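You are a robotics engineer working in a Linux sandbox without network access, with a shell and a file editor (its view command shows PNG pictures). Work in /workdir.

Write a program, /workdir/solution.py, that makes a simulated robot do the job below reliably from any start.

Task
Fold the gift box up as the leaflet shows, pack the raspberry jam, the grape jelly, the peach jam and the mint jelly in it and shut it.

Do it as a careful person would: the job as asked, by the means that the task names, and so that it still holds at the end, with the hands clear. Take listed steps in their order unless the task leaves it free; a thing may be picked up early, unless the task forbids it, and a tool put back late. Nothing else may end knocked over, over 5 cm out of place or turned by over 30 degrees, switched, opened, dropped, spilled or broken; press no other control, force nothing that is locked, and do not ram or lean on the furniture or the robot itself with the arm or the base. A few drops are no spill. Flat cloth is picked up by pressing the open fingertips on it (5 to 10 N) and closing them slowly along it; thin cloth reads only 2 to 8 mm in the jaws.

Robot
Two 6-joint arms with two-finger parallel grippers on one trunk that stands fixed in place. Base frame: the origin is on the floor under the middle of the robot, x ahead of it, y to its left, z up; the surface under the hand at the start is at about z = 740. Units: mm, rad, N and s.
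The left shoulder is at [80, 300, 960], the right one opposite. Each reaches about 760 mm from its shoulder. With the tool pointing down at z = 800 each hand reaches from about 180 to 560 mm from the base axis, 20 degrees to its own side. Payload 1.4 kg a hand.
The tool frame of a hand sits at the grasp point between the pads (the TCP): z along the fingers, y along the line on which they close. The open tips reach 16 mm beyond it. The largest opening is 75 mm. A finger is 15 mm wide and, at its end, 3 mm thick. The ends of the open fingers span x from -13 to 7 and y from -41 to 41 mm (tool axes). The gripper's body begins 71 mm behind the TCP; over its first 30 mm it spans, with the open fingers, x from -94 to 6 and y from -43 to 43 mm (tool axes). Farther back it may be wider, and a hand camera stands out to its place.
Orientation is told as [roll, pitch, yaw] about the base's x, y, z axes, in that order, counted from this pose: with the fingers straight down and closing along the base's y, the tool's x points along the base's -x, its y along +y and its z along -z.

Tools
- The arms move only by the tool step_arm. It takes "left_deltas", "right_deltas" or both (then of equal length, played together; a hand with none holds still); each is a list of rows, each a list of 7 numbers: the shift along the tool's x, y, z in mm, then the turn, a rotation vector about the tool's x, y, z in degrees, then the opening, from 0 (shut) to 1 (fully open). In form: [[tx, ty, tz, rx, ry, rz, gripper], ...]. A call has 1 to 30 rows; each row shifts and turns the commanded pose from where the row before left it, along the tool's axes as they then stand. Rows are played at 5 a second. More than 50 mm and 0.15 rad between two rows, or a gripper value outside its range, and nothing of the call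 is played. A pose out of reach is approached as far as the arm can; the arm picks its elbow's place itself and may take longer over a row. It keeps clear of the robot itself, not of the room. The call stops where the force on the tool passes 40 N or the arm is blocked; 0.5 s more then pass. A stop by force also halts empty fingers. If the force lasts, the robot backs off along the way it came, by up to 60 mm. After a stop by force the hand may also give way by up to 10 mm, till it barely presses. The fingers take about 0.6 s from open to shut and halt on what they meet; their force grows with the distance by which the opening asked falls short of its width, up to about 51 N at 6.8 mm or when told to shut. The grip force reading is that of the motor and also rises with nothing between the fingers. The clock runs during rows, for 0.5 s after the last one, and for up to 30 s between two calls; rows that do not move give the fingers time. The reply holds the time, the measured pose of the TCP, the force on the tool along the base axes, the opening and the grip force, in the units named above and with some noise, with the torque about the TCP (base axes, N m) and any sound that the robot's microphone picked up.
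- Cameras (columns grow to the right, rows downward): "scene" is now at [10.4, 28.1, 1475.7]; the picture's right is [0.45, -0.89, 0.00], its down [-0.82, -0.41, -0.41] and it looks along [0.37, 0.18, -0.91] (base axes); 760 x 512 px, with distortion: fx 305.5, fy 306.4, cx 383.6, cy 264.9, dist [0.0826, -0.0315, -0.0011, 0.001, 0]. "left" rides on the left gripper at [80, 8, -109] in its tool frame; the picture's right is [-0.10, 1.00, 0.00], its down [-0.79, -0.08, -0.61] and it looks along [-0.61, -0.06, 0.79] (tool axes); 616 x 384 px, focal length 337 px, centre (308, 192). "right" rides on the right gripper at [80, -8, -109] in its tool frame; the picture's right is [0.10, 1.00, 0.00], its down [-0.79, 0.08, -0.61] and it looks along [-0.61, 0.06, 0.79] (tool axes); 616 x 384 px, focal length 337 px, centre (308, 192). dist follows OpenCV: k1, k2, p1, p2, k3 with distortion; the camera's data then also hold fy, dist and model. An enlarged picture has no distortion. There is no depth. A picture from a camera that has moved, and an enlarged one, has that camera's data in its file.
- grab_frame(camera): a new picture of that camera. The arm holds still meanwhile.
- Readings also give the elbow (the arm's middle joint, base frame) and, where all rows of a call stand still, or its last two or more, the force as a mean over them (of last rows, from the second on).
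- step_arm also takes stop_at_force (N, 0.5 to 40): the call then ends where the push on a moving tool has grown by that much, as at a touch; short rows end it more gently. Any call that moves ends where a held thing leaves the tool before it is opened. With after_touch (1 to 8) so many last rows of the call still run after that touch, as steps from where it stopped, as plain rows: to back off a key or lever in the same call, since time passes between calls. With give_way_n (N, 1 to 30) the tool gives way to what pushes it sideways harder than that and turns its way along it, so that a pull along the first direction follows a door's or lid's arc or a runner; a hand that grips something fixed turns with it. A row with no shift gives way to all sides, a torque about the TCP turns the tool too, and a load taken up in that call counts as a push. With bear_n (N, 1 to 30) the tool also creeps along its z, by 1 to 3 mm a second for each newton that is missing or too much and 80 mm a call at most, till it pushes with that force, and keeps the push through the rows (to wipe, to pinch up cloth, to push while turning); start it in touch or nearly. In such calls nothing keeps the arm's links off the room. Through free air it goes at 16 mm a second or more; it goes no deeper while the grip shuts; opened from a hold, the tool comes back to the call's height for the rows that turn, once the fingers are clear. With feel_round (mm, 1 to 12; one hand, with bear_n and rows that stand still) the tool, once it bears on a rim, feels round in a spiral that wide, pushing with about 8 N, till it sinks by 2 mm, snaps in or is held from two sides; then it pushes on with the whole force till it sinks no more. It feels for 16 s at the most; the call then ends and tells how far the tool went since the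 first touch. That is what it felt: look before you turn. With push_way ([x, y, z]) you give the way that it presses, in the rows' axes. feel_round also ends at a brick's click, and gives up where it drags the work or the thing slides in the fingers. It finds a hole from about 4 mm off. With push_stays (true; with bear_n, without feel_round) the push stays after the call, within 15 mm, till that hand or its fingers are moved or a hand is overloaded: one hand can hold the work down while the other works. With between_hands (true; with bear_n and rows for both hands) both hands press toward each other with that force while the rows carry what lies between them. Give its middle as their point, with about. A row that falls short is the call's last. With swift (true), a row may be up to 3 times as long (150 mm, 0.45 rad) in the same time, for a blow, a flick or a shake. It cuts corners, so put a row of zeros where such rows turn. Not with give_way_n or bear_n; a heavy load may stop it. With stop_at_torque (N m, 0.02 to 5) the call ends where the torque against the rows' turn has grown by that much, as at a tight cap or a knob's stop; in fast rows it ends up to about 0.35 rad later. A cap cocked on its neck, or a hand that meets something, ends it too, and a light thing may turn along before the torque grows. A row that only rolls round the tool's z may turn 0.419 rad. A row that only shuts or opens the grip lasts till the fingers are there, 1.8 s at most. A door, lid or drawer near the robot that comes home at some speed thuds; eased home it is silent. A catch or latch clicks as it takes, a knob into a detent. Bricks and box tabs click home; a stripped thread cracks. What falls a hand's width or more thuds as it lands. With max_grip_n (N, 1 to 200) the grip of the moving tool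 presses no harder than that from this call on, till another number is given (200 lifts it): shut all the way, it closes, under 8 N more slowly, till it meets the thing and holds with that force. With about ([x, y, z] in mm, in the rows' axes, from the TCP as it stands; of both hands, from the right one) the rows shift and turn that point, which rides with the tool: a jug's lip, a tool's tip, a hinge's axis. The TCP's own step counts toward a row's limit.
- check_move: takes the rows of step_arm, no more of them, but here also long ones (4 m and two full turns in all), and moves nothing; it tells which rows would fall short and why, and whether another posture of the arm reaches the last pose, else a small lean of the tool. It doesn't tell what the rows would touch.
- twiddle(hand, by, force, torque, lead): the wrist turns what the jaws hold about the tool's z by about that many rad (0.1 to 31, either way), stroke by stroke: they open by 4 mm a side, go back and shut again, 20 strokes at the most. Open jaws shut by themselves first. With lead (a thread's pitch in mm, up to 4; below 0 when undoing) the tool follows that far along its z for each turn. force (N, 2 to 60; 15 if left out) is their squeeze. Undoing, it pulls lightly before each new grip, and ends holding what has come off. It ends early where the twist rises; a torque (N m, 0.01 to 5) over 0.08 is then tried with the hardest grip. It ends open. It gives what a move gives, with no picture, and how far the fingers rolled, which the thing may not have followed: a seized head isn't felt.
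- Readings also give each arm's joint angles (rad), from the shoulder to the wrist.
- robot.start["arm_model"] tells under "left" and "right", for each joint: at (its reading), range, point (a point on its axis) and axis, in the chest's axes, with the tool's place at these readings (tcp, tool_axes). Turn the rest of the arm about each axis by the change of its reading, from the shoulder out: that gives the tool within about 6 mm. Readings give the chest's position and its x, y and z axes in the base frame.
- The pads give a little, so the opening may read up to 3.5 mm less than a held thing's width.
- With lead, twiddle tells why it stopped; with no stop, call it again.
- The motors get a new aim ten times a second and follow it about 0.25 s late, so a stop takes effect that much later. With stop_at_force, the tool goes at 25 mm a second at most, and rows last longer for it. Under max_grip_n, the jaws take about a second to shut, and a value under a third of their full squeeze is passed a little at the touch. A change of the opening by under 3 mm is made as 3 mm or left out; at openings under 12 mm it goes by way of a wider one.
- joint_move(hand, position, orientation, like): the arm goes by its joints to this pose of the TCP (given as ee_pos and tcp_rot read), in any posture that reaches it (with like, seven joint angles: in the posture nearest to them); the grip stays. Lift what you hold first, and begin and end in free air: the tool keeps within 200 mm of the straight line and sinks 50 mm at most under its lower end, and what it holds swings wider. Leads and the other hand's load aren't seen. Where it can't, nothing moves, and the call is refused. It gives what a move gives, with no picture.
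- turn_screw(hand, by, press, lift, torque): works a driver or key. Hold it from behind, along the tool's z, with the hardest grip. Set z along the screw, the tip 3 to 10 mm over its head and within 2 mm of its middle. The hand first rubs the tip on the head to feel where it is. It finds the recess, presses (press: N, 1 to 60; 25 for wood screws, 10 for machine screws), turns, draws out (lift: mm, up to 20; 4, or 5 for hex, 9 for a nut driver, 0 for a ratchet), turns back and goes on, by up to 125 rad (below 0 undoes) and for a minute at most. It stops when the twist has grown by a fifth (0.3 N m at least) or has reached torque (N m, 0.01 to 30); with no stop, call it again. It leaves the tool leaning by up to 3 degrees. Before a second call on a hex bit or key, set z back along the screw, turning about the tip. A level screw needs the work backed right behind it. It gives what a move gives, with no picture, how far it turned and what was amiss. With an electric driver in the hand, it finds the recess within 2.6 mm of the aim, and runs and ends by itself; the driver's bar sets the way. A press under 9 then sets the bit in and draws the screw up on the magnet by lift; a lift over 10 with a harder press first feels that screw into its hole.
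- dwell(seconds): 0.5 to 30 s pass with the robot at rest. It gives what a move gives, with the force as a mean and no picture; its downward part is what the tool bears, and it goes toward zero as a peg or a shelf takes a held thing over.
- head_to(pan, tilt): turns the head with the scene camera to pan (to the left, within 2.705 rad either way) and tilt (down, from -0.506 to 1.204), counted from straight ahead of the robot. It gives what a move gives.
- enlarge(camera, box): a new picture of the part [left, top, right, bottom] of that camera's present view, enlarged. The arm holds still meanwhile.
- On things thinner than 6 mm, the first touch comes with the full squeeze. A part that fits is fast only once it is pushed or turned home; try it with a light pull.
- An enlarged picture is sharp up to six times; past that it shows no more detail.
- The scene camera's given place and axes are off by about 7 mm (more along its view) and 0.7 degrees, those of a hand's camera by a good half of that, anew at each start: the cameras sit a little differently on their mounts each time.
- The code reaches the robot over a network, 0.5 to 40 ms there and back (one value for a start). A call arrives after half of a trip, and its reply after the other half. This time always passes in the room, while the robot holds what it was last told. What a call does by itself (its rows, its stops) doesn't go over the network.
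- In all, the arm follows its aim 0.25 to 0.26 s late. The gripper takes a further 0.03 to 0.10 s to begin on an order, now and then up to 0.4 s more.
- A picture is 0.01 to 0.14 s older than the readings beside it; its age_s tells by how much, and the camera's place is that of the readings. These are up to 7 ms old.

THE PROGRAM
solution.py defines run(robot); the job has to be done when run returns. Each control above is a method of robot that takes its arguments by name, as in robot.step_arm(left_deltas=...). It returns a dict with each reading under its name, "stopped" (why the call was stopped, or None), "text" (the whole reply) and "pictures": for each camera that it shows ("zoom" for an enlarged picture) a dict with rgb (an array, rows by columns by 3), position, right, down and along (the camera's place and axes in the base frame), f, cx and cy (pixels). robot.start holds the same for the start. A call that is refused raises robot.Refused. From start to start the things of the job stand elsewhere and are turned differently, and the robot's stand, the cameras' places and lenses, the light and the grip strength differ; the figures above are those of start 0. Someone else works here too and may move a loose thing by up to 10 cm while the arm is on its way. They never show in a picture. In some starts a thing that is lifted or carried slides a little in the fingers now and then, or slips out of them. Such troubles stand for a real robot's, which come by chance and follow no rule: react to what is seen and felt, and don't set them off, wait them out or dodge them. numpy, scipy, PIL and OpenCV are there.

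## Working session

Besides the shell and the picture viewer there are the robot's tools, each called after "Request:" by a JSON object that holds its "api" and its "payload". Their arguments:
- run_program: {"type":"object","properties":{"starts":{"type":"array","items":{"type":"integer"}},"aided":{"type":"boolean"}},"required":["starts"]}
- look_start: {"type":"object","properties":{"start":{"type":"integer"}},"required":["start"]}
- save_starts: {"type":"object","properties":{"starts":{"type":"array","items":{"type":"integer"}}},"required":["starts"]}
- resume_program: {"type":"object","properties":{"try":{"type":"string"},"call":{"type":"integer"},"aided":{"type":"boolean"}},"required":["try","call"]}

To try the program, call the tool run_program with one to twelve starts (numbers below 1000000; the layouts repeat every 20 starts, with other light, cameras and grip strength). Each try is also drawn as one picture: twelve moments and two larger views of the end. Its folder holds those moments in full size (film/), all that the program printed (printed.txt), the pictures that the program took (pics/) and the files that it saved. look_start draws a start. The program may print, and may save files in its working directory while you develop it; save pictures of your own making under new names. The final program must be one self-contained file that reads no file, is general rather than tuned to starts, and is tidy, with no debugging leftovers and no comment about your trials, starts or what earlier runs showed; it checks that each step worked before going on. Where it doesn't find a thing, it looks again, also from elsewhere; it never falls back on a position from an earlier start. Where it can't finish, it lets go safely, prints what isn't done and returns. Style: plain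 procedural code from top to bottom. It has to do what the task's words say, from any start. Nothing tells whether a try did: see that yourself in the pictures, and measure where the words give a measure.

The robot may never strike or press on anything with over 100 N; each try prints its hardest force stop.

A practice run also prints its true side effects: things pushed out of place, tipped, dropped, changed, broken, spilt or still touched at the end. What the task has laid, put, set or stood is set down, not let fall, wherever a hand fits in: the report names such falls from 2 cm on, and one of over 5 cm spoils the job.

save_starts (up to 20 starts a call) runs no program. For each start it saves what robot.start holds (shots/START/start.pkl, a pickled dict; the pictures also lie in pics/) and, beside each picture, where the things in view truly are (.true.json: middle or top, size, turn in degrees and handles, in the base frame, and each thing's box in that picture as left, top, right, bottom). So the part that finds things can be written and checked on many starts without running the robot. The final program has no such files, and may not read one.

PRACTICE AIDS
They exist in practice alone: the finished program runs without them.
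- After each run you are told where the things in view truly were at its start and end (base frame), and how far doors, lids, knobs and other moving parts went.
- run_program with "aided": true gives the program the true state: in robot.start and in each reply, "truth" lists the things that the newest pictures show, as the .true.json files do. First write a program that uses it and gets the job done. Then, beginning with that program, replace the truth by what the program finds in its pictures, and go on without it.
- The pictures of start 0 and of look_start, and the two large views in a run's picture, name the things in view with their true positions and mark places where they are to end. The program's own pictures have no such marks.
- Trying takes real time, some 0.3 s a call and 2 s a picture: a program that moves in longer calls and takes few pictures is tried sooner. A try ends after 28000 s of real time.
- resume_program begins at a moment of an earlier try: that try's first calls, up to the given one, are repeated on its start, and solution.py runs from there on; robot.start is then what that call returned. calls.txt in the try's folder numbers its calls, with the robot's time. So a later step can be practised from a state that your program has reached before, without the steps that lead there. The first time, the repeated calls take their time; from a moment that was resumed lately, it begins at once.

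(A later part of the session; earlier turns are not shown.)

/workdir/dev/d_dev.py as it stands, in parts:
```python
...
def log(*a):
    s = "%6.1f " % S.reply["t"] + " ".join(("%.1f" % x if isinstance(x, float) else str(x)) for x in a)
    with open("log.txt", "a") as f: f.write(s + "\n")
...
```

```bash
cd /workdir; cat dev/c_5lid.py dev/d_dev.py; cat r.sh l.sh k.sh f.sh b.sh
```

```text
# ---------------------------------------------------------------- the lid

def flap_station(axes, name, angle, spot, lid=0, slack=0):
    """The front fingertip on a spot of one of the lid's flaps, and the other finger behind the lid."""
    frames = panel_frames({"back": 90, "lid": lid, name: angle})
    tip = carry(frames[name], [*spot, 0])
    depth = carry(inverse(frames["lid"]), tip)[2] / abs(frames["lid"][:3, 2] @ axes[:, 1])
    gap = min(depth + slack, FULL_GAP)
    point = pad_end(-np.sign(axes[0, 1]), gap, 3)
    return to(at(axes, tip, point), gap, point=point)


def tuck_station(hand, tuck, slack, reach, lid, tilt=0):
    side = SIDE[hand]
    axes = rot_y(-tilt) @ tool_axes(-90 * side, -30 * side)
    return flap_station(axes, "tuck", tuck, (185.8 + reach, 10 * side), lid, slack)


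def wing_station(hand, wing, slack):
    side = SIDE[hand]
    return flap_station(tool_axes(-90 * side, -62 * side), hand + " wing", wing, (149, side * 154), 0, slack)


def tuck_grip(hand, y, lean, tuck=0, lid=0, pitch=None, gap=CARD):
    """The pose that has the back fingertip on the tuck flap, with the fingers along the flap unless a pitch is given."""
    side = SIDE[hand]
    spot = carry(panel_frames({"back": 90, "lid": lid, "tuck": tuck})["tuck"], [185.8 + 39, y * side, 0])
    axes = rot_y(-(lid + tuck if pitch is None else pitch)) @ tool_axes(-90 * side, -lean * side)
    return at(axes, spot, pad_end(side, gap))


def hold_tuck(hand, y, lean):
    """Pinch the upright tuck flap and press the box to the table by it."""
    grip = tuck_grip(hand, y, lean)
    fly({hand: backed(grip, 40)}, 60)
    go(hand, to(grip, pace=15), to(gap=0), max_grip_n=200)
    go(hand, to(grip, push=[0, 0, -10]))
    st(hand, "tuck held")


def fold_wing(hand):
    """With the box held by the other hand, sweep a wing forward and squeeze it toward the lid."""
    holder = other(hand)
    hold_tuck(holder, 20, 28)
    first = wing_station(hand, -40, FULL_GAP).frame
    fly({hand: backed(first, 45)}, FULL_GAP)
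    go(hand, first)
    snap("wing", (60, 70), (20, 120 * SIDE[hand]))
    steps = [(angle, FULL_GAP) for angle in (-10, 15, 40, 68, 95)] + [(118, 20), (125, 2), (140, 0), (150, 0), (157, 0)]
    follow(hand, [wing_station(hand, *step) for step in steps])
    wait(3)
    last = wing_station(hand, 85, FULL_GAP)
    go(hand, wing_station(hand, 135, 0), wing_station(hand, 115, 15), last, pace=15)
    go(hand, backed(last.frame, 50))
    S.angles[hand + " wing"] = 92
    grip = tool_now(holder, True)
    go(holder, grip, to(gap=50), backed(grip, 45))


def fold_tuck():
    """Bend the tuck flap forward in a pinch, and then on with the back fingertip."""
    hand, y, lean = "left", -55, 40

    def station(tuck, pitch, gap, push=None):
        return to(tuck_grip(hand, y, lean, tuck, 3, pitch, gap), gap, push, pad_end(SIDE[hand], gap))

    hold_tuck(hand, y, lean)
    snap("tuck", (60, 60), (20, 60))
    for tuck in (20, 40, 58, 72):
        go(hand, to(tuck_grip(hand, y, lean, tuck, 3), push=[1.5, 0, -8]), pace=12)
        st(hand, "rot")
    for step in ((76, 74, 13), (86, 70, 18), (96, 66, 24), (106, 64, 30), (116, 64, 36)):
        go(hand, station(*step, [2.5, 0, -8]), pace=8)
        st(hand, "on", pad_end(SIDE[hand], step[2]))
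    wait(2)
    go(hand, station(95, 64, 36), station(75, 64, 36), station(58, 60, 36), pace=12)
    go(hand, backed(station(58, 60, 36).frame, 45))
    S.angles["tuck"] = 60


def lid_station(hand, lid, tilt, gap, force):
    """The back fingertip on the lid."""
    side = SIDE[hand]
    point = pad_end(side, gap, 3)
    spot = carry(panel_frames({"back": 90, "lid": lid})["lid"], [106.2 + 58, 10 * side, 0])
    return to(at(rot_y(-tilt) @ tool_axes(-90 * side, -30 * side), spot, point), gap, [-0.15 * force, 0, -force], point)


def lead_tuck_in(hand):
    """Squeeze the tuck flap toward the lid and bring both down, so that the flap goes in behind the front wall."""
    start = max(S.angles.get("lid", 0), 2)
    first = tuck_station(hand, S.angles["tuck"] - 10, FULL_GAP, 46, start, 0.55 * start)
    fly({hand: backed(first.frame, 40)}, FULL_GAP)
    go(hand, first)
    snap("lid", (60, 60), (0, -80))
    follow(hand, [tuck_station(hand, *step, start + 2, 0.55 * start)
                  for step in ((75, FULL_GAP, 46), (98, FULL_GAP, 44), (114, 12, 41), (120, 0, 38 - start / 6))], most=30)
    follow(hand, [tuck_station(hand, 120, 0, 38 - lid / 6, lid, 0.55 * lid) for lid in (12, 16, 22, 30, 38, 45, 51, 57, 62)
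                  if lid > start + 4], most=30)


def shut_lid():
    hand, lid = "left", S.angles.get("lid", 0)
    if lid < 52:
        lead_tuck_in(hand)
        steps = [(67, 24, 30, 6), (73, 11, 31, 7), (79, 0, 33, 8)]
    else:
        first = lid_station(hand, lid - 10, -8, 38, 0).frame
        fly({hand: raised(first, 40)}, 38)
        go(hand, first)
        steps = [(angle, -8, 38, 8) for angle in (67, 73, 79) if angle > lid]
    for step in steps + [(85, -8, 38, 10), (90, -10, 40, 14)]:
        go(hand, lid_station(hand, *step), pace=8)
        st(hand, "home", pad_end(SIDE[hand], step[2], 3))
    wait(3)
    lift_off(hand)
    S.angles.update(lid=90, tuck=90)


def look_at_lid():
    """From above, a lid that is ajar looks much like a shut one, so a hand's camera looks from the side too."""
    expected = {name: S.angles.get(name, 0) for name in ("lid", "tuck")}
    look(*expected)
    fly({"left": at(tool_axes(-90, -25), (10, 250, 55))}, FULL_GAP)
    S.angles.update(expected)
    picture = hand_picture("left")
    guess = (S.box, dict(S.angles))  # dev
    seen = fit_box(picture, tuple(expected))[1]
    S.angles.update({name: seen[name] for name in expected})
    log_look(picture, guess, tuple(expected))  # dev
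    park("left")


import pickle, time, os
np.set_printoptions(precision=1, suppress=True, linewidth=200)
def log(*a):
    s = "%6.1f " % S.reply["t"] + " ".join(("%.1f" % x if isinstance(x, float) else str(x)) for x in a)
    with open("log.txt", "a") as f: f.write(s + "\n")
class Counted:
    def __init__(s, robot, n=0): s._r = robot; s.n = n; s.start = robot.start; s.Refused = robot.Refused
    def __getattr__(s, k):
        f = getattr(s._r, k)
        def g(*a, **kw):
            s.n += 1; return f(*a, **kw)
        return g
def save_state(name):
    d = {k: v for k, v in vars(S).items() if k not in ("robot",)}; d["calls"] = S.robot.n
    pickle.dump(d, open(name + ".pkl", "wb"))
    log("SAVED", name, "call", S.robot.n)
def load_state(robot, path):
    vars(S).update(pickle.load(open("/workdir/runs/" + path + ".pkl", "rb"))); S.robot = Counted(robot, S.calls)
    if not hasattr(S, "locked"): S.locked = {}; S.drawings = S.leaflet[sample(redness(S.wide), project(S.wide, S.wide["at"], S.leaflet)) > 0.12]
    for a in S.arms.values(): a.load = getattr(a, "load", None)
def reuse(robot, path):
    """take an earlier calibration of the same start"""
    begin(Counted(robot)); old = pickle.load(open("/workdir/runs/" + path + ".pkl", "rb"))
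    for k in ("box", "scene_error", "wide"): setattr(S, k, old[k])
    for h in HANDS:
        for k in ("fit", "eye"): setattr(S.arms[h], k, getattr(old["arms"][h], k))
        take_stock(h)
    S.robot.head_to(pan=0.0, tilt=1.12); S.angles = {}
def short(n):
    n = n.replace("gift box ", "").replace("wall top", "top").replace(" wall", "").replace("lid wing", "wing").replace(" flap", "")
    return n
def abbr(n): return "".join(w[0].upper() for w in n.split()) if " " in n else n
def truth_angles(): return {short(x["name"]): x["now"] for x in S.reply.get("truth", []) if "now" in x}
def tr(tag=""):
    b = [x for x in S.reply.get("truth", []) if x["name"] == "gift box"]
    log(tag, "TRUTH", (b[0]["centre"], b[0]["yaw"], b[0]["tilt"]) if b else "", ang())
SEEN = {}
def ang(*names):
    return " ".join("%s=%.0f" % (abbr(k), v) for k, v in sorted(truth_angles().items()) if k in names or not names and abs(v - SEEN.get(k, 0)) > 1.4 and SEEN.update({k: v}) is None)
def heard():
    s = [l for l in S.reply["text"].split("\n") if not l.startswith(("t:", "left_", "right_", "chest", "head", "left joints", "right joints", "stop"))]
    return " | ".join(x[:80] for x in s if x.strip())
def v3(v): return ','.join('%d' % round(x) for x in v)
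def st(h, tag="", point=TIP):
    B = inverse(S.box); now = where(h, point); aim = carry(B @ S.arms[h].aim, point)
    log(tag, h[0], v3(now), "e", v3(aim - now), "F", v3(felt(h)), "g%.0f" % gap_now(h), ang(), heard())
def snap(tag="", r=(170, 260), c=(40, 0)):
    scene_picture(carry(S.box, [[c[0] + x, c[1] + y, 30] for x in (-r[0], r[0]) for y in (-r[1], r[1])])); tr(tag)
def cs(a): return np.cos(np.radians(a)), np.sin(np.radians(a))
def sync(tag=""):
    """box pose and angles from the truth"""
    snap(tag); t = {x["name"]: x for x in S.reply["truth"]}; S.angles.update(truth_angles())
    if "gift box" not in t: return log("no box in truth")
    b = t["gift box"]
    yaws = [b["yaw"] + 90 if b["yaw"] < 0 else b["yaw"] - 90]
    for n in ("gift box front wall", "gift box back wall"):
        if n in t: yaws.append(np.degrees(np.arctan(-t[n]["axis"][0] / t[n]["axis"][1])))
    S.box = flat_pose(b["centre"][0], b["centre"][1], np.mean(yaws))
def true_jars():
    for x in S.reply["truth"]:
        if x["name"][-3:] in ("jam", "lly") and x["name"][0] in S.jars: S.jars[x["name"][0]] = tuple(x["centre"][:2])
def jars_now():
    log([(x["name"][:5], v3(carry(inverse(S.box), x["centre"]))) for x in S.reply["truth"] if x["name"][-3:] in ("jam", "lly")])
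VERBOSE = False

def log_look(picture, guess, names):
    A = truth_angles(); b = [x for x in S.reply.get("truth", []) if x["name"] == "gift box"]
    box = flat_pose(*b[0]["centre"][:2], (b[0]["yaw"] + 180) % 180 - 90) if b else S.box
    pickle.dump(dict(picture=picture, guess=guess, names=names, box=box, angles=dict(S.angles), seen=A), open("look_%04d.pkl" % S.robot.n, "wb"))
    log("LOOK", v3([*S.box[:2, 3], yaw_of(S.box)]), "true", v3([*box[:2, 3], yaw_of(box)]), " ".join("%s=%.0f%s" % (abbr(k), v, "(%.0f)" % A[k] if k in A else "") for k, v in S.angles.items()
        if k in names or v and k in ("floor", "front", "back", "lid", "tuck") or k in A and abs(A[k] - v) > 8))


def peek(hand):
    h = other(hand); side = SIDE[hand]
    fly({h: at(tool_axes(90 * side, 22 * side), (-2, side * 30, 85))}, FULL_GAP)
    p = hand_picture(h); u, v = project(p, p["at"], carry(S.box, [0, 115 * side, 5]))
    note(S.robot.enlarge(camera=h, box=[int(u - 48), int(v - 30), int(u + 48), int(v + 30)])); tr("peek")

def tab(hand, tag=""):
    A = truth_angles(); names = [hand + " " + n for n in ("outer", "top", "inner")]
    if not all(n in A for n in names): return log(tag, "tab unseen", list(A))
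    p = carry(panel_frames({n: A[n] for n in names})[names[2]], [0, 261.3 * SIDE[hand], 1.5])
    log(tag, "tab y %.2f z %.2f" % (abs(p[1]), p[2]), "top %.1f" % A[names[1]], "hand", v3(where(hand)), "F", v3(felt(hand)), "g%.1f" % gap_now(hand), "N%.0f" % S.reply[hand + "_grip_force"], heard())

def auto_state(robot, name):
    import glob
    for f in sorted(glob.glob("/workdir/runs/*/%s.pkl" % name))[::-1]:
        r = pickle.load(open(f, "rb"))["reply"]
        if abs(r["t"] - robot.start["t"]) < 1.5 and np.allclose(r["left_joint angles"], robot.start["left_joint angles"], atol=0.004) and np.allclose(r["right_joint angles"], robot.start["right_joint angles"], atol=0.004):
            load_state(robot, f[14:-4]); return log("state", f)
    raise RuntimeError("no state")
# r.sh prefix : one-screen digest of a batch
cd /workdir; date +%T
for d in runs/$1_*; do echo "## $d t=$(tail -n 1 $d/log.txt | awk '{print $1}') $(tail -n 2 $d/printed.txt | cut -c1-140 | tr '\n' '|')"
grep -E "===== .* [1-9]$|TROUBLE|STOP|ENDED|tight|MISS" $d/log.txt | grep -v "left the tool" | sed 's/  */ /g; s/stopped in row//; s/the force on the tool passed its limit at//; s/(the readings.*//; s/out of reach, approached as far as the arm can//; s/=====/again:/; s/MISS \([a-z]*\).*/MISS \1/' | cut -c1-${2:-110} | awk '{k=$2 $3 $4 $5} k!=p{print} {p=k}' | head -${3:-14}; done
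cd /workdir; d=$(ls -d runs/* | tail -1); date +%T; echo $d; cut -c1-${1:-230} $d/log.txt; tail -n 5 $d/printed.txt; tail -1 $d/calls.txt
# key lines of the newest N runs
cd /workdir; date +%T
for d in $(ls -d runs/* | tail -${1:-1}); do echo "## $d $(tail -n 2 $d/printed.txt | cut -c1-160 | tr '\n' '|')"; grep -E "${2:-=====|LOOK|TROUBLE|STOP|ENDED|clicked|packed|tight|MISS}" $d/log.txt | grep -v "left the tool" | cut -c1-${3:-150} | sed 's/  */ /g'; done
# f.sh run t0 t1 [width] : a stretch of a run's log
grep -v SAVED /workdir/runs/$1/log.txt | awk -v a=$2 -v b=$3 '$1>=a && $1<=b' | cut -c1-${4:-130} | sed 's/  */ /g; s/stopped in row//; s/: the held thing left.*/ slip/'
cd /workdir; cat dev/a_core.py $(ls dev/b_*.py) $(ls dev/c_*.py 2>/dev/null) dev/d_dev.py dev/${1:-x}.py > solution.py; python3 -c "import ast;ast.parse(open('solution.py').read())"; date
```

```bash
cd /workdir; sh r.sh 057 120 12
```

```text
21:54:53
## runs/057_start20 t=417.4 Stopped: couldn't raise the back wall|Not done: raise the front and back walls; turn the ears in; roll the side walls over; pack the jars; bend the lid's flaps; shut the lid|
 58.4 MISS right
 58.4 TROUBLE the right arm can't reach there
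 64.6 again: stand the jars aside 1
 198.8 again: raise the front wall 1
 320.4 again: raise the back wall 1
## runs/057_start21 t=453.9 Stopped: couldn't raise the back wall|Not done: raise the front and back walls; turn the ears in; roll the side walls over; pack the jars; bend the lid's flaps; shut the lid|
 201.4 again: raise the front wall 1
 326.2 again: raise the back wall 1
## runs/057_start22 t=766.2 The box is folded, packed and shut.|
 160.6 again: raise the front wall 1
## runs/057_start24 t=450.0 Stopped: couldn't raise the back wall|Not done: raise the front and back walls; turn the ears in; roll the side walls over; pack the jars; bend the lid's flaps; shut the lid|
 183.6 again: raise the front wall 1
 350.1 again: raise the back wall 1
## runs/057_start25 t=469.9 Stopped: couldn't raise the back wall|Not done: raise the front and back walls; turn the ears in; roll the side walls over; pack the jars; bend the lid's flaps; shut the lid|
 188.4 again: raise the front wall 1
 239.7 TROUBLE a finger missed the front wall's edge
 240.5 STOP  1 (right hand):  40 N 
 256.2 again: raise the front wall 4
 370.8 again: raise the back wall 1
 392.3 STOP  5 (left hand):  52 N 
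 392.3 TROUBLE  5 (left hand):  52 N 
 406.3 again: raise the back wall 2
## runs/057_start28 t=99.7 Stopped: the hands' cameras didn't get a steady view of the flat box|Not done: make room to work; raise the front and back walls; turn the ears in; roll the side walls over; pack the jars; bend the lid's flaps|
## runs/057_start30 t=459.4 Stopped: couldn't raise the back wall|Not done: raise the front and back walls; turn the ears in; roll the side walls over; pack the jars; bend the lid's flaps; shut the lid|
 14.7 STOP left hand : row 9 (row 9: the arm would meet the robot's body; short by 7.0 mm and 0.052 rad)
 191.3 again: raise the front wall 1
 266.8 STOP  1 (right hand):  40 N 
 266.8 TROUBLE  1 (right hand):  40 N 
 358.3 again: raise the back wall 1
## runs/057_start31 t=462.9 Stopped: couldn't raise the back wall|Not done: raise the front and back walls; turn the ears in; roll the side walls over; pack the jars; bend the lid's flaps; shut the lid|
 31.1 STOP right hand : row 9 (row 9: the arm would meet the robot's body; short by 9.0 mm and 0.07 rad)
 120.7 again: slide the blank into reach 1
 224.8 again: raise the front wall 1
 361.5 again: raise the back wall 1
 361.5 tight way right 1575.4 15
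 399.1 again: raise the back wall 2
## runs/057_start34 t=401.0 Stopped: couldn't raise the back wall|Not done: raise the front and back walls; turn the ears in; roll the side walls over; pack the jars; bend the lid's flaps; shut the lid|
 203.7 again: raise the front wall 1
 331.4 again: raise the back wall 1
 353.1 STOP  5 (left hand):  46 N 
 353.1 TROUBLE  5 (left hand):  46 N 
 365.8 again: raise the back wall 2
 387.4 STOP  5 (left hand):  56 N 
 387.4 TROUBLE  5 (left hand):  56 N 
## runs/057_start38 t=388.8 Stopped: couldn't raise the back wall|Not done: raise the front and back walls; turn the ears in; roll the side walls over; pack the jars; bend the lid's flaps; shut the lid|
 212.4 again: raise the front wall 1
 316.2 again: raise the back wall 1
 375.7 STOP  6 (left hand):  48 N 
 375.7 TROUBLE  6 (left hand):  48 N 
```

```bash
cd /workdir; sh f.sh 057_start25 160 300 150; echo; sh f.sh 057_start30 165 300 150
```

```text
 162.3 astride TRUTH ([327.0, 2.0, 742.0], -93.0, 0) 
 176.1 grip l -41,109,1 e 3,1,2 F 1,0,21 g66 
 176.1 grip r -39,-110,2 e 1,0,1 F -1,-1,23 g68 
 177.8 tilt 8 l -42,109,2 e 5,1,1 F 1,-2,20 g64 front=11 
 178.7 tilt 16 l -42,110,2 e 5,0,1 F -1,0,20 g64 front=19 
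 180.0 tilt 28 l -46,112,3 e 8,-2,1 F -2,0,17 g59 front=2 
 181.2 tilt 38 l -46,112,3 e 7,-2,1 F -2,0,17 g59 
 188.4 LOOK 333,6,-2 true 328,3,-2 front=0
 188.4 ===== raise the front wall 1
 192.1 astride TRUTH ([328.0, 3.0, 742.0], -92.0, 0) 
 196.3 grip l -40,109,2 e 2,1,1 F -1,-1,20 g66 
 196.3 grip r -39,-111,2 e 2,1,1 F -4,0,16 g67 
 197.9 tilt 8 l -42,110,2 e 5,0,1 F 0,-1,20 g64 front=14 
 198.8 tilt 16 l -41,110,2 e 4,0,1 F -1,-1,20 g64 front=22 
 200.2 tilt 28 l -44,111,3 e 6,-1,1 F 0,-1,19 g61 front=32 
 201.3 tilt 38 l -46,112,4 e 8,-2,0 F -2,0,18 g61 front=42 
 208.8 LOOK 334,7,-2 true 328,3,-2 front=17
 208.8 ===== raise the front wall 2
 212.4 astride TRUTH ([328.0, 3.0, 742.0], -92.0, 0) front=18
 216.5 grip l -40,110,2 e 2,0,1 F -3,-1,21 g64 
 216.5 grip r -37,-110,2 e 0,0,1 F -1,0,17 g65 
 218.2 tilt 8 l -41,110,2 e 5,0,1 F -2,-1,20 g62 front=30 
 219.1 tilt 16 l -41,110,2 e 4,0,1 F 1,0,22 g62 front=38 
 220.6 tilt 28 l -44,113,3 e 6,-3,1 F -1,1,23 g58 front=50 
 221.7 tilt 38 l -45,113,4 e 7,-3,0 F 0,1,21 g58 front=60 
 229.2 LOOK 333,7,-2 true 328,4,-2 front=30
 229.2 ===== raise the front wall 3
 233.6 astride TRUTH ([328.0, 4.0, 742.0], -92.0, 0) front=31
 239.7 grip l -42,105,2 e -5,5,0 F 1,-1,15 g39 front=52 
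 239.7 grip r -43,-111,2 e -5,1,1 F 0,-1,14 g38 
 239.7 TROUBLE a finger missed the front wall's edge
 240.5 STOP  1 (right hand): the force on the tool passed its limit at 40 N (the readings are from after the
 256.2 LOOK 315,-19,0 true 309,-22,0 front=46
 256.2 LOOK 315,-19,0 true 309,-22,0 front=46
 256.2 ===== raise the front wall 4
 261.3 astride TRUTH ([309.0, -22.0, 742.0], -90.0, 0) front=46
 265.6 grip l -33,107,2 e -1,3,1 F -3,0,24 g55 
 265.6 grip r -38,-110,2 e 5,0,1 F 0,0,6 g56 
 266.7 tilt 8 l -34,108,2 e -3,2,1 F 0,0,18 g52 front=54 
 267.7 tilt 16 l -33,108,2 e -4,2,1 F 1,1,20 g52 front=61 
 269.0 tilt 28 l -35,109,2 e -3,1,1 F 0,1,22 g49 front=76 
 270.2 tilt 38 l -34,110,3 e -4,0,1 F 2,0,20 g48 front=85 
 275.3 deep r -44,-114,3 e 13,4,1 F -3,0,10 g49 
 279.9 deep l -42,111,2 e 11,-1,1 F -4,-1,21 g29 front=66 
 281.0 over l -42,112,2 e 10,-2,1 F -2,1,16 g26 front=78 
 281.0 over r -43,-112,3 e 12,2,0 F -2,2,10 g26 
 282.6 over l -41,112,3 e 10,-2,0 F 0,0,12 g17 front=93 
 282.6 over r -43,-114,3 e 12,4,0 F -5,2,8 g17 
 284.1 over l -43,114,3 e 12,-4,-1 F -3,1,12 g14 front=108 
 284.1 over r -41,-115,4 e 11,5,-1 F -6,-2,9 g14 
 285.7 over l -41,114,3 e 10,-4,0 F -4,-1,12 g8 front=122 
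 285.7 over r -37,-115,4 e 6,5,-1 F -4,-1,12 g8 
 287.4 over l -36,115,4 e 5,-5,-1 F -2,1,16 g6 front=131 
 287.4 over r -32,-113,4 e 0,3,-1 F 2,-1,17 g5 
 299.4 LOOK 320,-17,1 true 315,-21,1 front=75
 299.4 ===== slide the blank straight 0

 167.6 right view 451 misses 2.8 2.8 True
 171.9 blank [329. 3.7] -0.5 0.9 841
 171.9 ===== raise the front wall 0
 174.8 astride TRUTH ([332.0, 3.0, 742.0], -91.0, 0) 
 179.0 grip l -38,111,1 e 1,-1,2 F -2,-3,22 g69 
 179.0 grip r -39,-112,1 e 3,2,2 F -1,1,22 g69 
 180.6 tilt 8 l -39,112,1 e 2,-2,2 F -1,-1,19 g68 front=11 
 181.6 tilt 16 l -39,112,2 e 2,-2,1 F -2,-1,18 g67 front=19 
 182.9 tilt 28 l -43,113,3 e 4,-3,1 F -2,-1,15 g62 front=3 
 184.1 tilt 38 l -44,114,4 e 5,-4,1 F -3,1,17 g62 
 191.3 LOOK 330,4,-1 true 332,3,-1 front=2
 191.3 ===== raise the front wall 1
 195.0 astride TRUTH ([332.0, 3.0, 742.0], -91.0, 0) 
 199.2 grip l -36,111,1 e 0,-1,2 F -2,-3,21 g71 
 199.2 grip r -40,-112,1 e 3,2,2 F -2,2,22 g68 
 200.8 tilt 8 l -38,113,1 e 1,-3,2 F -2,-1,19 g69 front=15 
 201.8 tilt 16 l -38,112,2 e 1,-2,2 F -2,0,17 g68 front=23 
 203.1 tilt 28 l -42,113,3 e 3,-3,1 F -2,0,16 g64 front=6 
 204.3 tilt 38 l -42,113,3 e 4,-3,1 F -2,1,16 g64 
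 211.6 LOOK 330,4,-1 true 332,3,-1 front=5
 211.6 ===== raise the front wall 2
 215.1 astride TRUTH ([332.0, 3.0, 742.0], -91.0, 0) 
 219.4 grip l -39,112,1 e 3,-2,2 F -2,-1,21 g69 
 219.4 grip r -40,-112,1 e 3,2,2 F -3,1,23 g68 
 221.0 tilt 8 l -40,111,1 e 3,-1,2 F -2,-1,20 g67 front=18 
 222.0 tilt 16 l -40,112,2 e 3,-2,1 F -1,0,19 g67 front=26 
 223.4 tilt 28 l -43,113,2 e 5,-3,1 F -2,-1,18 g63 front=38 
 224.6 tilt 38 l -44,114,3 e 6,-4,1 F -3,1,14 g63 front=48 
 231.8 LOOK 329,3,-1 true 332,3,-1 front=22
 231.8 ===== raise the front wall 3
 235.4 astride TRUTH ([332.0, 3.0, 742.0], -91.0, 0) front=22
 239.6 grip l -39,112,1 e 2,-2,2 F -1,-1,20 g64 
 239.6 grip r -39,-112,1 e 3,2,2 F -2,1,19 g64 
 241.3 tilt 8 l -40,112,2 e 4,-2,2 F -1,-1,18 g62 front=34 
 242.2 tilt 16 l -40,113,2 e 2,-3,2 F 0,0,18 g61 front=44 
 243.7 tilt 28 l -42,114,2 e 4,-4,1 F -1,0,18 g58 front=57 
 244.8 tilt 38 l -43,115,4 e 5,-5,0 F -3,0,18 g58 front=67 
 249.8 deep r -41,-117,2 e 10,7,1 F -2,0,17 g50 
 254.5 deep l -43,115,1 e 12,-5,2 F -3,-1,17 g28 
 255.6 over l -41,115,2 e 10,-5,1 F -3,-1,15 g25 front=79 
 255.6 over r -42,-117,1 e 11,7,2 F -1,1,16 g26 
 256.9 over l -41,115,3 e 10,-5,0 F -2,-1,11 g18 front=94 
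 256.9 over r -44,-118,2 e 12,8,1 F -3,0,15 g16 
 258.2 over l -42,116,3 e 12,-6,0 F -4,1,11 g14 front=109 
 258.2 over r -43,-118,2 e 12,8,1 F -4,1,12 g12 
 259.9 over l -40,116,4 e 8,-6,0 F -5,-2,11 g7 front=123 
 259.9 over r -40,-118,3 e 9,8,0 F -1,1,10 g8 
 261.6 over l -36,116,4 e 5,-6,-1 F -3,1,13 g6 
 261.6 over r -36,-118,2 e 5,8,1 F -1,0,12 g6 
 266.8 STOP  1 (right hand): the force on the tool passed its limit at 40 N (the readings are from after the
 266.8 TROUBLE  1 (right hand): the force on the tool passed its limit at 40 N (the readings are from after the stop); th
 270.9 STOP  1 (right hand) slip
 284.7 LOOK 387,-22,-4 true 389,-23,-4 front=77
 284.7 LOOK 387,-22,-4 true 389,-23,-4 front=77
 284.7 ===== slide the blank straight 0
 293.0 grip r -47,-30,17 e 2,0,-2 F 0,1,-1 g2 front=77 LFE=-2 
 299.0 LOOK 343,-1,0 true 346,-2,0 front=75
 299.0 ===== raise the back wall 0
```

```bash
cd /workdir; ls runs/057_start30 | head -30; ls runs/057_start30/film; grep -n -E " 26[0-9]\.| 27[0-2]\." runs/057_start30/calls.txt | cut -c1-400 | head; grep -E "^ 266.8" runs/057_start30/log.txt | cut -c1-400
```

```text
cal.pkl
calls.txt
film
film.png
log.txt
look_0151.pkl
look_0165.pkl
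look_0179.pkl
look_0215.pkl
look_0216.pkl
look_0223.pkl
look_0259.pkl
look_0279.pkl
look_0317.pkl
look_0318.pkl
pics
printed.txt
raise_the_back_wall0.pkl
raise_the_back_wall1.pkl
raise_the_back_wall2.pkl
raise_the_front_wall0.pkl
raise_the_front_wall1.pkl
raise_the_front_wall2.pkl
raise_the_front_wall3.pkl
slide_the_blank_into_reach0.pkl
slide_the_blank_straight0.pkl
solution.py
stand_the_jars_aside0.pkl
00_0s.png
01_18s.png
02_43s.png
03_77s.png
04_98s.png
05_113s.png
06_147s.png
07_182s.png
08_227s.png
09_313s.png
10_391s.png
11_461s.png
200:200 261.6 s step_arm
201:201 266.1 s dwell
202:202 266.8 s step_arm
203:203 268.0 s step_arm
204:204 269.5 s step_arm
205:205 270.9 s step_arm
206:206 272.3 s step_arm
 266.8 STOP stopped in row 1 (right hand): the force on the tool passed its limit at 40 N (the readings are from after the
 266.8 TROUBLE stopped in row 1 (right hand): the force on the tool passed its limit at 40 N (the readings are from after the stop); th
```

```bash
cd /workdir; for s in 20 21 22 24 31 34 38; do echo "## $s"; grep -E "raise the front|tilt|LOOK.*front=[0-9]+$|deep l|TROUBLE" runs/057_start$s/log.txt | grep -v SAVED | awk '/back wall/{exit} {print}' | sed -E 's/ +/ /g; s/^ ?[0-9.]+ //; s/tilt ([0-9]+) l.* g([0-9]+) ?(front=)?([0-9]*).*/t\1:g\2:\4/; s/LOOK.*front=/LOOK /; s/===== raise the front wall/\n#/; s/deep l.* g([0-9]+) ?(front=)?([0-9]*).*/deep:g\1:\3/' | head -40 | tr '\n' ' ' | cut -c1-500; echo; grep " over l" runs/057_start$s/log.txt | head -5 | sed -E 's/.*F ([^ ]+) g([0-9]+) ?(front=)?([0-9]*).*/\1:g\2:\4/' | tr '\n' ' '; echo; done
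```

```text
## 20
TROUBLE the right arm can't reach there  # 0 t8:g70:12 t16:g69:20 t28:g64:30 t38:g63:13 LOOK 12  # 1 t8:g66:25 t16:g66:34 t28:g63:46 t38:g62:56 LOOK 26  # 2 t8:g64:38 t16:g64:46 t28:g60:59 t38:g60:69 deep:g29: LOOK 76 

-3,-2,20:g26:77 -3,0,19:g17:93 -3,0,14:g14:108 -4,-1,12:g9:122 -5,-1,14:g6:131 
## 21
 # 0 t8:g63:11 t16:g63:19 t28:g58:4 t38:g58: LOOK 3  # 1 t8:g63:16 t16:g63:24 t28:g60:37 t38:g60:47 LOOK 20  # 2 t8:g64:33 t16:g64:42 t28:g59:54 t38:g58:64 deep:g29:66 LOOK 76 

-4,0,15:g25:79 -3,-1,12:g18:93 -2,-1,10:g14:108 -5,0,12:g8:122 -5,1,13:g5:131 
## 22
 # 0 t8:g71: t16:g71: t28:g67: t38:g67: LOOK 0  # 1 t8:g69:12 t16:g69:21 t28:g64:33 t38:g63:42 LOOK 18  # 2 t8:g64:30 t16:g63:38 t28:g60:50 t38:g60:61 deep:g29:66 LOOK 76 LOOK 90 

-3,-1,17:g26:78 -3,0,13:g17:93 -6,-2,10:g11:109 -8,-1,14:g8:120 -2,0,13:g5:130 
## 24
 # 0 t8:g68:11 t16:g67:19 t28:g62:3 t38:g62: LOOK 2  # 1 t8:g67:14 t16:g67:22 t28:g62:2 t38:g62: LOOK 4  # 2 t8:g68:15 t16:g68:23 t28:g63:36 t38:g63:42 LOOK 16  # 3 t8:g64:29 t16:g64:38 t28:g60:41 t38:g60:51 LOOK 24  # 4 t8:g62:39 t16:g62:47 t28:g57:60 t38:g57:70 deep:g27: LOOK 76 

-1,0,16:g26:78 -2,0,13:g18:93 -6,1,10:g11:110 -5,-1,11:g8:122 -4,-1,12:g6:131 
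## 31
 # 0 t8:g65:10 t16:g65:19 t28:g59:1 t38:g59: LOOK 0  # 1 t8:g64:13 t16:g64:22 t28:g61:33 t38:g61:44 LOOK 17  # 2 t8:g64:30 t16:g64:39 t28:g60:53 t38:g60:62 deep:g27:67 LOOK 75 

-3,1,21:g24:78 -1,0,18:g18:92 -5,-2,13:g14:108 -5,0,12:g9:122 -4,-1,15:g6:131 
## 34
 # 0 t8:g62:11 t16:g61:19 t28:g56:0 t38:g56: LOOK 0  # 1 t8:g65:14 t16:g64:22 t28:g61:33 t38:g61:42 LOOK 18  # 2 t8:g60:31 t16:g60:40 t28:g57:53 t38:g57:63 deep:g29:66 LOOK 76 TROUBLE stopped in row 5 (left hand): the force on the tool passed its limit at 46 N (the readings are from after the stop); the TROUBLE stopped in row 5 (left hand): the force on the tool passed its limit at 56 N (the readings are from after the stop); the 

-3,-1,10:g25:78 -5,1,11:g18:92 -5,0,11:g12:109 -4,1,11:g9:122 -4,2,17:g5:132 
## 38
 # 0 t8:g64:12 t16:g63:20 t28:g60:31 t38:g60:41 LOOK 17  # 1 t8:g61:30 t16:g61:39 t28:g58:52 t38:g58:62 deep:g28:67 LOOK 75 TROUBLE stopped in row 6 (left hand): the force on the tool passed its limit at 48 N (the readings are from after the stop); the 

0,0,16:g27:77 -3,0,13:g17:93 -5,-1,11:g14:108 -4,1,14:g7:123 -3,-1,16:g6:132 
```

```bash
cd /workdir; ls shots | wc -l; ls shots | tr '\n' ' '; ls shots/0 shots/0/pics; python3 - <<'E'
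import cv2, numpy as np, glob
def stats(f):
    im=cv2.imread(f)[...,::-1].astype(np.float32); im=cv2.GaussianBlur(im,(0,0),1.5)
    lr=np.log((im[...,0]+2)/(im[...,1]+2)); lb=np.log((im[...,2]+2)/(im[...,1]+2)); m=im.mean(2)
    ok=m>25
    H,xe,ye=np.histogram2d(lr[ok],lb[ok],bins=60,range=[[-1.2,.9],[-1.2,.9]])
    H=cv2.GaussianBlur(H,(0,0),1)
    pk=np.argwhere((H==cv2.dilate(H,np.ones((5,5))))&(H>0.03*H.max()))
    pk=sorted(pk.tolist(),key=lambda p:-H[p[0],p[1]])[:4]
    out=[]
    for i,j in pk:
        s=ok&(abs(lr-(xe[i]+.0175))<.05)&(abs(lb-(ye[j]+.0175))<.05)
        out.append("(%.2f,%.2f|%d|%d%%)"%(np.median(lr[s]),np.median(lb[s]),np.median(im[...,1][s]),100*s.mean()))
    return " ".join(out)
for r in ["057_start28","057_start22","057_start30","057_start25"]:
    for cam in ("scene","left","right"):
        fs=sorted(glob.glob("runs/%s/pics/*_%s.png"%(r,cam)))
        f=fs[min(2,len(fs)-1)]
        print(r,cam,f[-14:],stats(f))
E
```

```text
20
0 1 10 11 12 13 14 15 16 17 18 19 2 3 4 5 6 7 8 9 shots/0:
pics
start.pkl

shots/0/pics:
000_left.json
000_left.png
000_left.true.json
000_right.json
000_right.png
000_right.true.json
000_scene.json
000_scene.png
000_scene.true.json
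057_start28 scene /006_scene.png (0.04,-0.11|192|43%) (-0.18,-0.19|126|14%) (0.17,-0.27|140|3%)
057_start28 left s/013_left.png (0.16,-0.27|156|31%) (0.01,-0.04|73|20%) (-0.19,-0.20|130|16%)
057_start28 right /026_right.png (0.05,-0.20|195|33%) (-0.28,-0.13|175|22%) (-0.10,-0.03|70|20%)
057_start22 scene /006_scene.png (0.04,-0.04|83|29%) (-0.16,-0.25|131|22%) (0.20,-0.35|148|5%)
057_start22 left s/013_left.png (0.15,-0.30|146|34%) (-0.21,-0.21|125|24%) (-0.04,-0.01|60|19%) (0.05,-0.13|108|12%)
057_start22 right /026_right.png (0.16,-0.31|147|31%) (-0.21,-0.20|126|21%) (-0.00,-0.10|57|22%)
057_start30 scene /006_scene.png (0.04,-0.14|165|41%) (-0.18,-0.24|112|16%) (0.19,-0.34|123|4%)
057_start30 left s/013_left.png (0.16,-0.32|144|26%) (-0.01,-0.02|75|23%) (-0.20,-0.22|131|18%) (0.07,-0.18|45|11%)
057_start30 right /026_right.png (0.17,-0.38|141|27%) (-0.20,-0.29|118|20%) (-0.00,-0.13|57|15%)
057_start25 scene /006_scene.png (0.07,-0.05|85|30%) (0.09,-0.18|176|26%) (-0.13,-0.27|134|22%) (0.23,-0.35|149|6%)
057_start25 left s/013_left.png (0.17,-0.31|153|28%) (-0.19,-0.23|135|19%) (0.01,-0.06|63|18%)
057_start25 right /026_right.png (0.19,-0.33|167|26%) (-0.17,-0.26|133|18%) (0.04,-0.13|54|16%)
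```

```bash
cd /workdir; ls runs/057_start28/pics | head -5; python3 - <<'E'
import cv2, numpy as np, glob
def est(f):
    rgb=cv2.imread(f)[...,::-1]
    rgb=cv2.blur(rgb.astype(np.float32),(7,7))[::3,::3].reshape(-1,3)
    rgb=rgb[rgb[:,1]>50]
    tint=np.log((rgb+2)/(rgb[:,1:2]+2))
    s=tint[:,0]<np.percentile(tint[:,0],4)+0.05
    m=np.median(tint[s],axis=0)
    return "%.2f,%.2f(%d%%)"%(m[0],m[2],100*s.mean())
for s in range(20):
    print(s," ".join(est("shots/%d/pics/000_%s.png"%(s,c)) for c in ("scene","left","right")))
for r in sorted(glob.glob("runs/057*")):
    out=[]
    for cam in ("scene","left","right"):
        fs=sorted(glob.glob("%s/pics/*_%s.png"%(r,cam)))
        out.append(" ".join(est(f) for f in fs[:5:2]))
    print(r[-2:]," | ".join(out))
E
```

```text
000_left.json
000_left.png
000_right.json
000_right.png
000_scene.json
0 -0.21,-0.21(18%) -0.17,-0.22(36%) -0.24,-0.19(48%)
1 -0.19,-0.20(15%) -0.17,-0.21(31%) -0.22,-0.19(31%)
2 -0.16,-0.27(16%) -0.19,-0.27(33%) -0.18,-0.29(38%)
3 -0.17,-0.27(15%) -0.17,-0.29(51%) -0.21,-0.25(37%)
4 -0.23,-0.16(24%) -0.17,-0.19(47%) -0.16,-0.21(36%)
5 -0.21,-0.23(11%) -0.15,-0.28(50%) -0.14,-0.31(33%)
6 -0.18,-0.22(10%) -0.19,-0.19(37%) -0.20,-0.19(32%)
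7 -0.18,-0.25(8%) -0.17,-0.26(35%) -0.17,-0.25(37%)
8 -0.20,-0.26(16%) -0.20,-0.25(32%) -0.20,-0.22(47%)
9 -0.24,-0.22(11%) -0.16,-0.22(40%) -0.13,-0.26(42%)
10 -0.17,-0.24(14%) -0.16,-0.26(36%) -0.15,-0.26(39%)
11 -0.23,-0.24(10%) -0.17,-0.26(32%) -0.20,-0.24(40%)
12 -0.22,-0.22(20%) -0.22,-0.20(34%) -0.15,-0.23(58%)
13 -0.17,-0.21(22%) -0.11,-0.27(40%) -0.17,-0.23(40%)
14 -0.19,-0.26(15%) -0.22,-0.25(34%) -0.22,-0.26(42%)
15 -0.21,-0.25(20%) -0.15,-0.24(35%) -0.20,-0.21(46%)
16 -0.17,-0.26(17%) -0.15,-0.24(48%) -0.25,-0.22(51%)
17 -0.21,-0.21(11%) -0.18,-0.23(49%) -0.22,-0.22(31%)
18 -0.23,-0.16(18%) -0.20,-0.18(35%) -0.19,-0.22(39%)
19 -0.23,-0.18(15%) -0.13,-0.22(42%) -0.20,-0.18(44%)
20 -0.17,-0.31(20%) -0.17,-0.31(20%) -0.17,-0.31(19%) | -0.18,-0.29(44%) -0.17,-0.29(28%) -0.17,-0.29(26%) | -0.18,-0.27(50%) -0.17,-0.26(22%) -0.17,-0.26(35%)
21 -0.13,-0.25(13%) -0.13,-0.25(20%) -0.13,-0.25(20%) | -0.18,-0.21(40%) -0.18,-0.21(34%) -0.17,-0.21(41%) | -0.21,-0.22(36%) -0.19,-0.20(30%) -0.19,-0.20(29%)
22 -0.16,-0.25(18%) -0.16,-0.25(22%) -0.16,-0.25(22%) | -0.22,-0.20(48%) -0.21,-0.21(25%) -0.21,-0.20(29%) | -0.22,-0.23(36%) -0.21,-0.20(24%) -0.20,-0.22(35%)
24 -0.19,-0.25(14%) -0.19,-0.25(17%) -0.19,-0.26(17%) | -0.19,-0.21(54%) -0.20,-0.23(26%) -0.19,-0.23(23%) | -0.18,-0.24(31%) -0.17,-0.23(22%) -0.17,-0.24(29%)
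25 -0.13,-0.27(15%) -0.13,-0.27(23%) -0.13,-0.27(23%) | -0.19,-0.22(39%) -0.19,-0.23(28%) -0.19,-0.23(13%) | -0.17,-0.25(32%) -0.16,-0.27(29%) -0.16,-0.26(18%)
28 -0.18,-0.19(10%) -0.18,-0.19(15%) -0.18,-0.19(15%) | -0.18,-0.18(32%) -0.18,-0.21(29%) -0.17,-0.20(23%) | -0.29,-0.13(36%) -0.28,-0.14(32%) -0.30,-0.15(25%)
30 -0.18,-0.24(13%) -0.18,-0.24(17%) -0.18,-0.24(17%) | -0.20,-0.21(48%) -0.20,-0.22(20%) -0.20,-0.22(14%) | -0.20,-0.29(38%) -0.20,-0.29(26%) -0.19,-0.29(18%)
31 -0.17,-0.24(14%) -0.16,-0.24(21%) -0.16,-0.24(21%) | -0.24,-0.20(29%) -0.24,-0.21(26%) -0.23,-0.20(15%) | -0.20,-0.22(36%) -0.20,-0.22(22%) -0.19,-0.23(13%)
34 -0.18,-0.25(16%) -0.18,-0.26(25%) -0.18,-0.25(24%) | -0.15,-0.28(40%) -0.15,-0.29(22%) -0.14,-0.29(18%) | -0.16,-0.28(33%) -0.16,-0.28(25%) -0.16,-0.28(28%)
38 -0.21,-0.24(14%) -0.21,-0.24(23%) -0.21,-0.24(23%) | -0.15,-0.24(31%) -0.15,-0.27(28%) -0.15,-0.26(20%) | -0.14,-0.27(36%) -0.14,-0.28(28%) -0.13,-0.28(13%)
```

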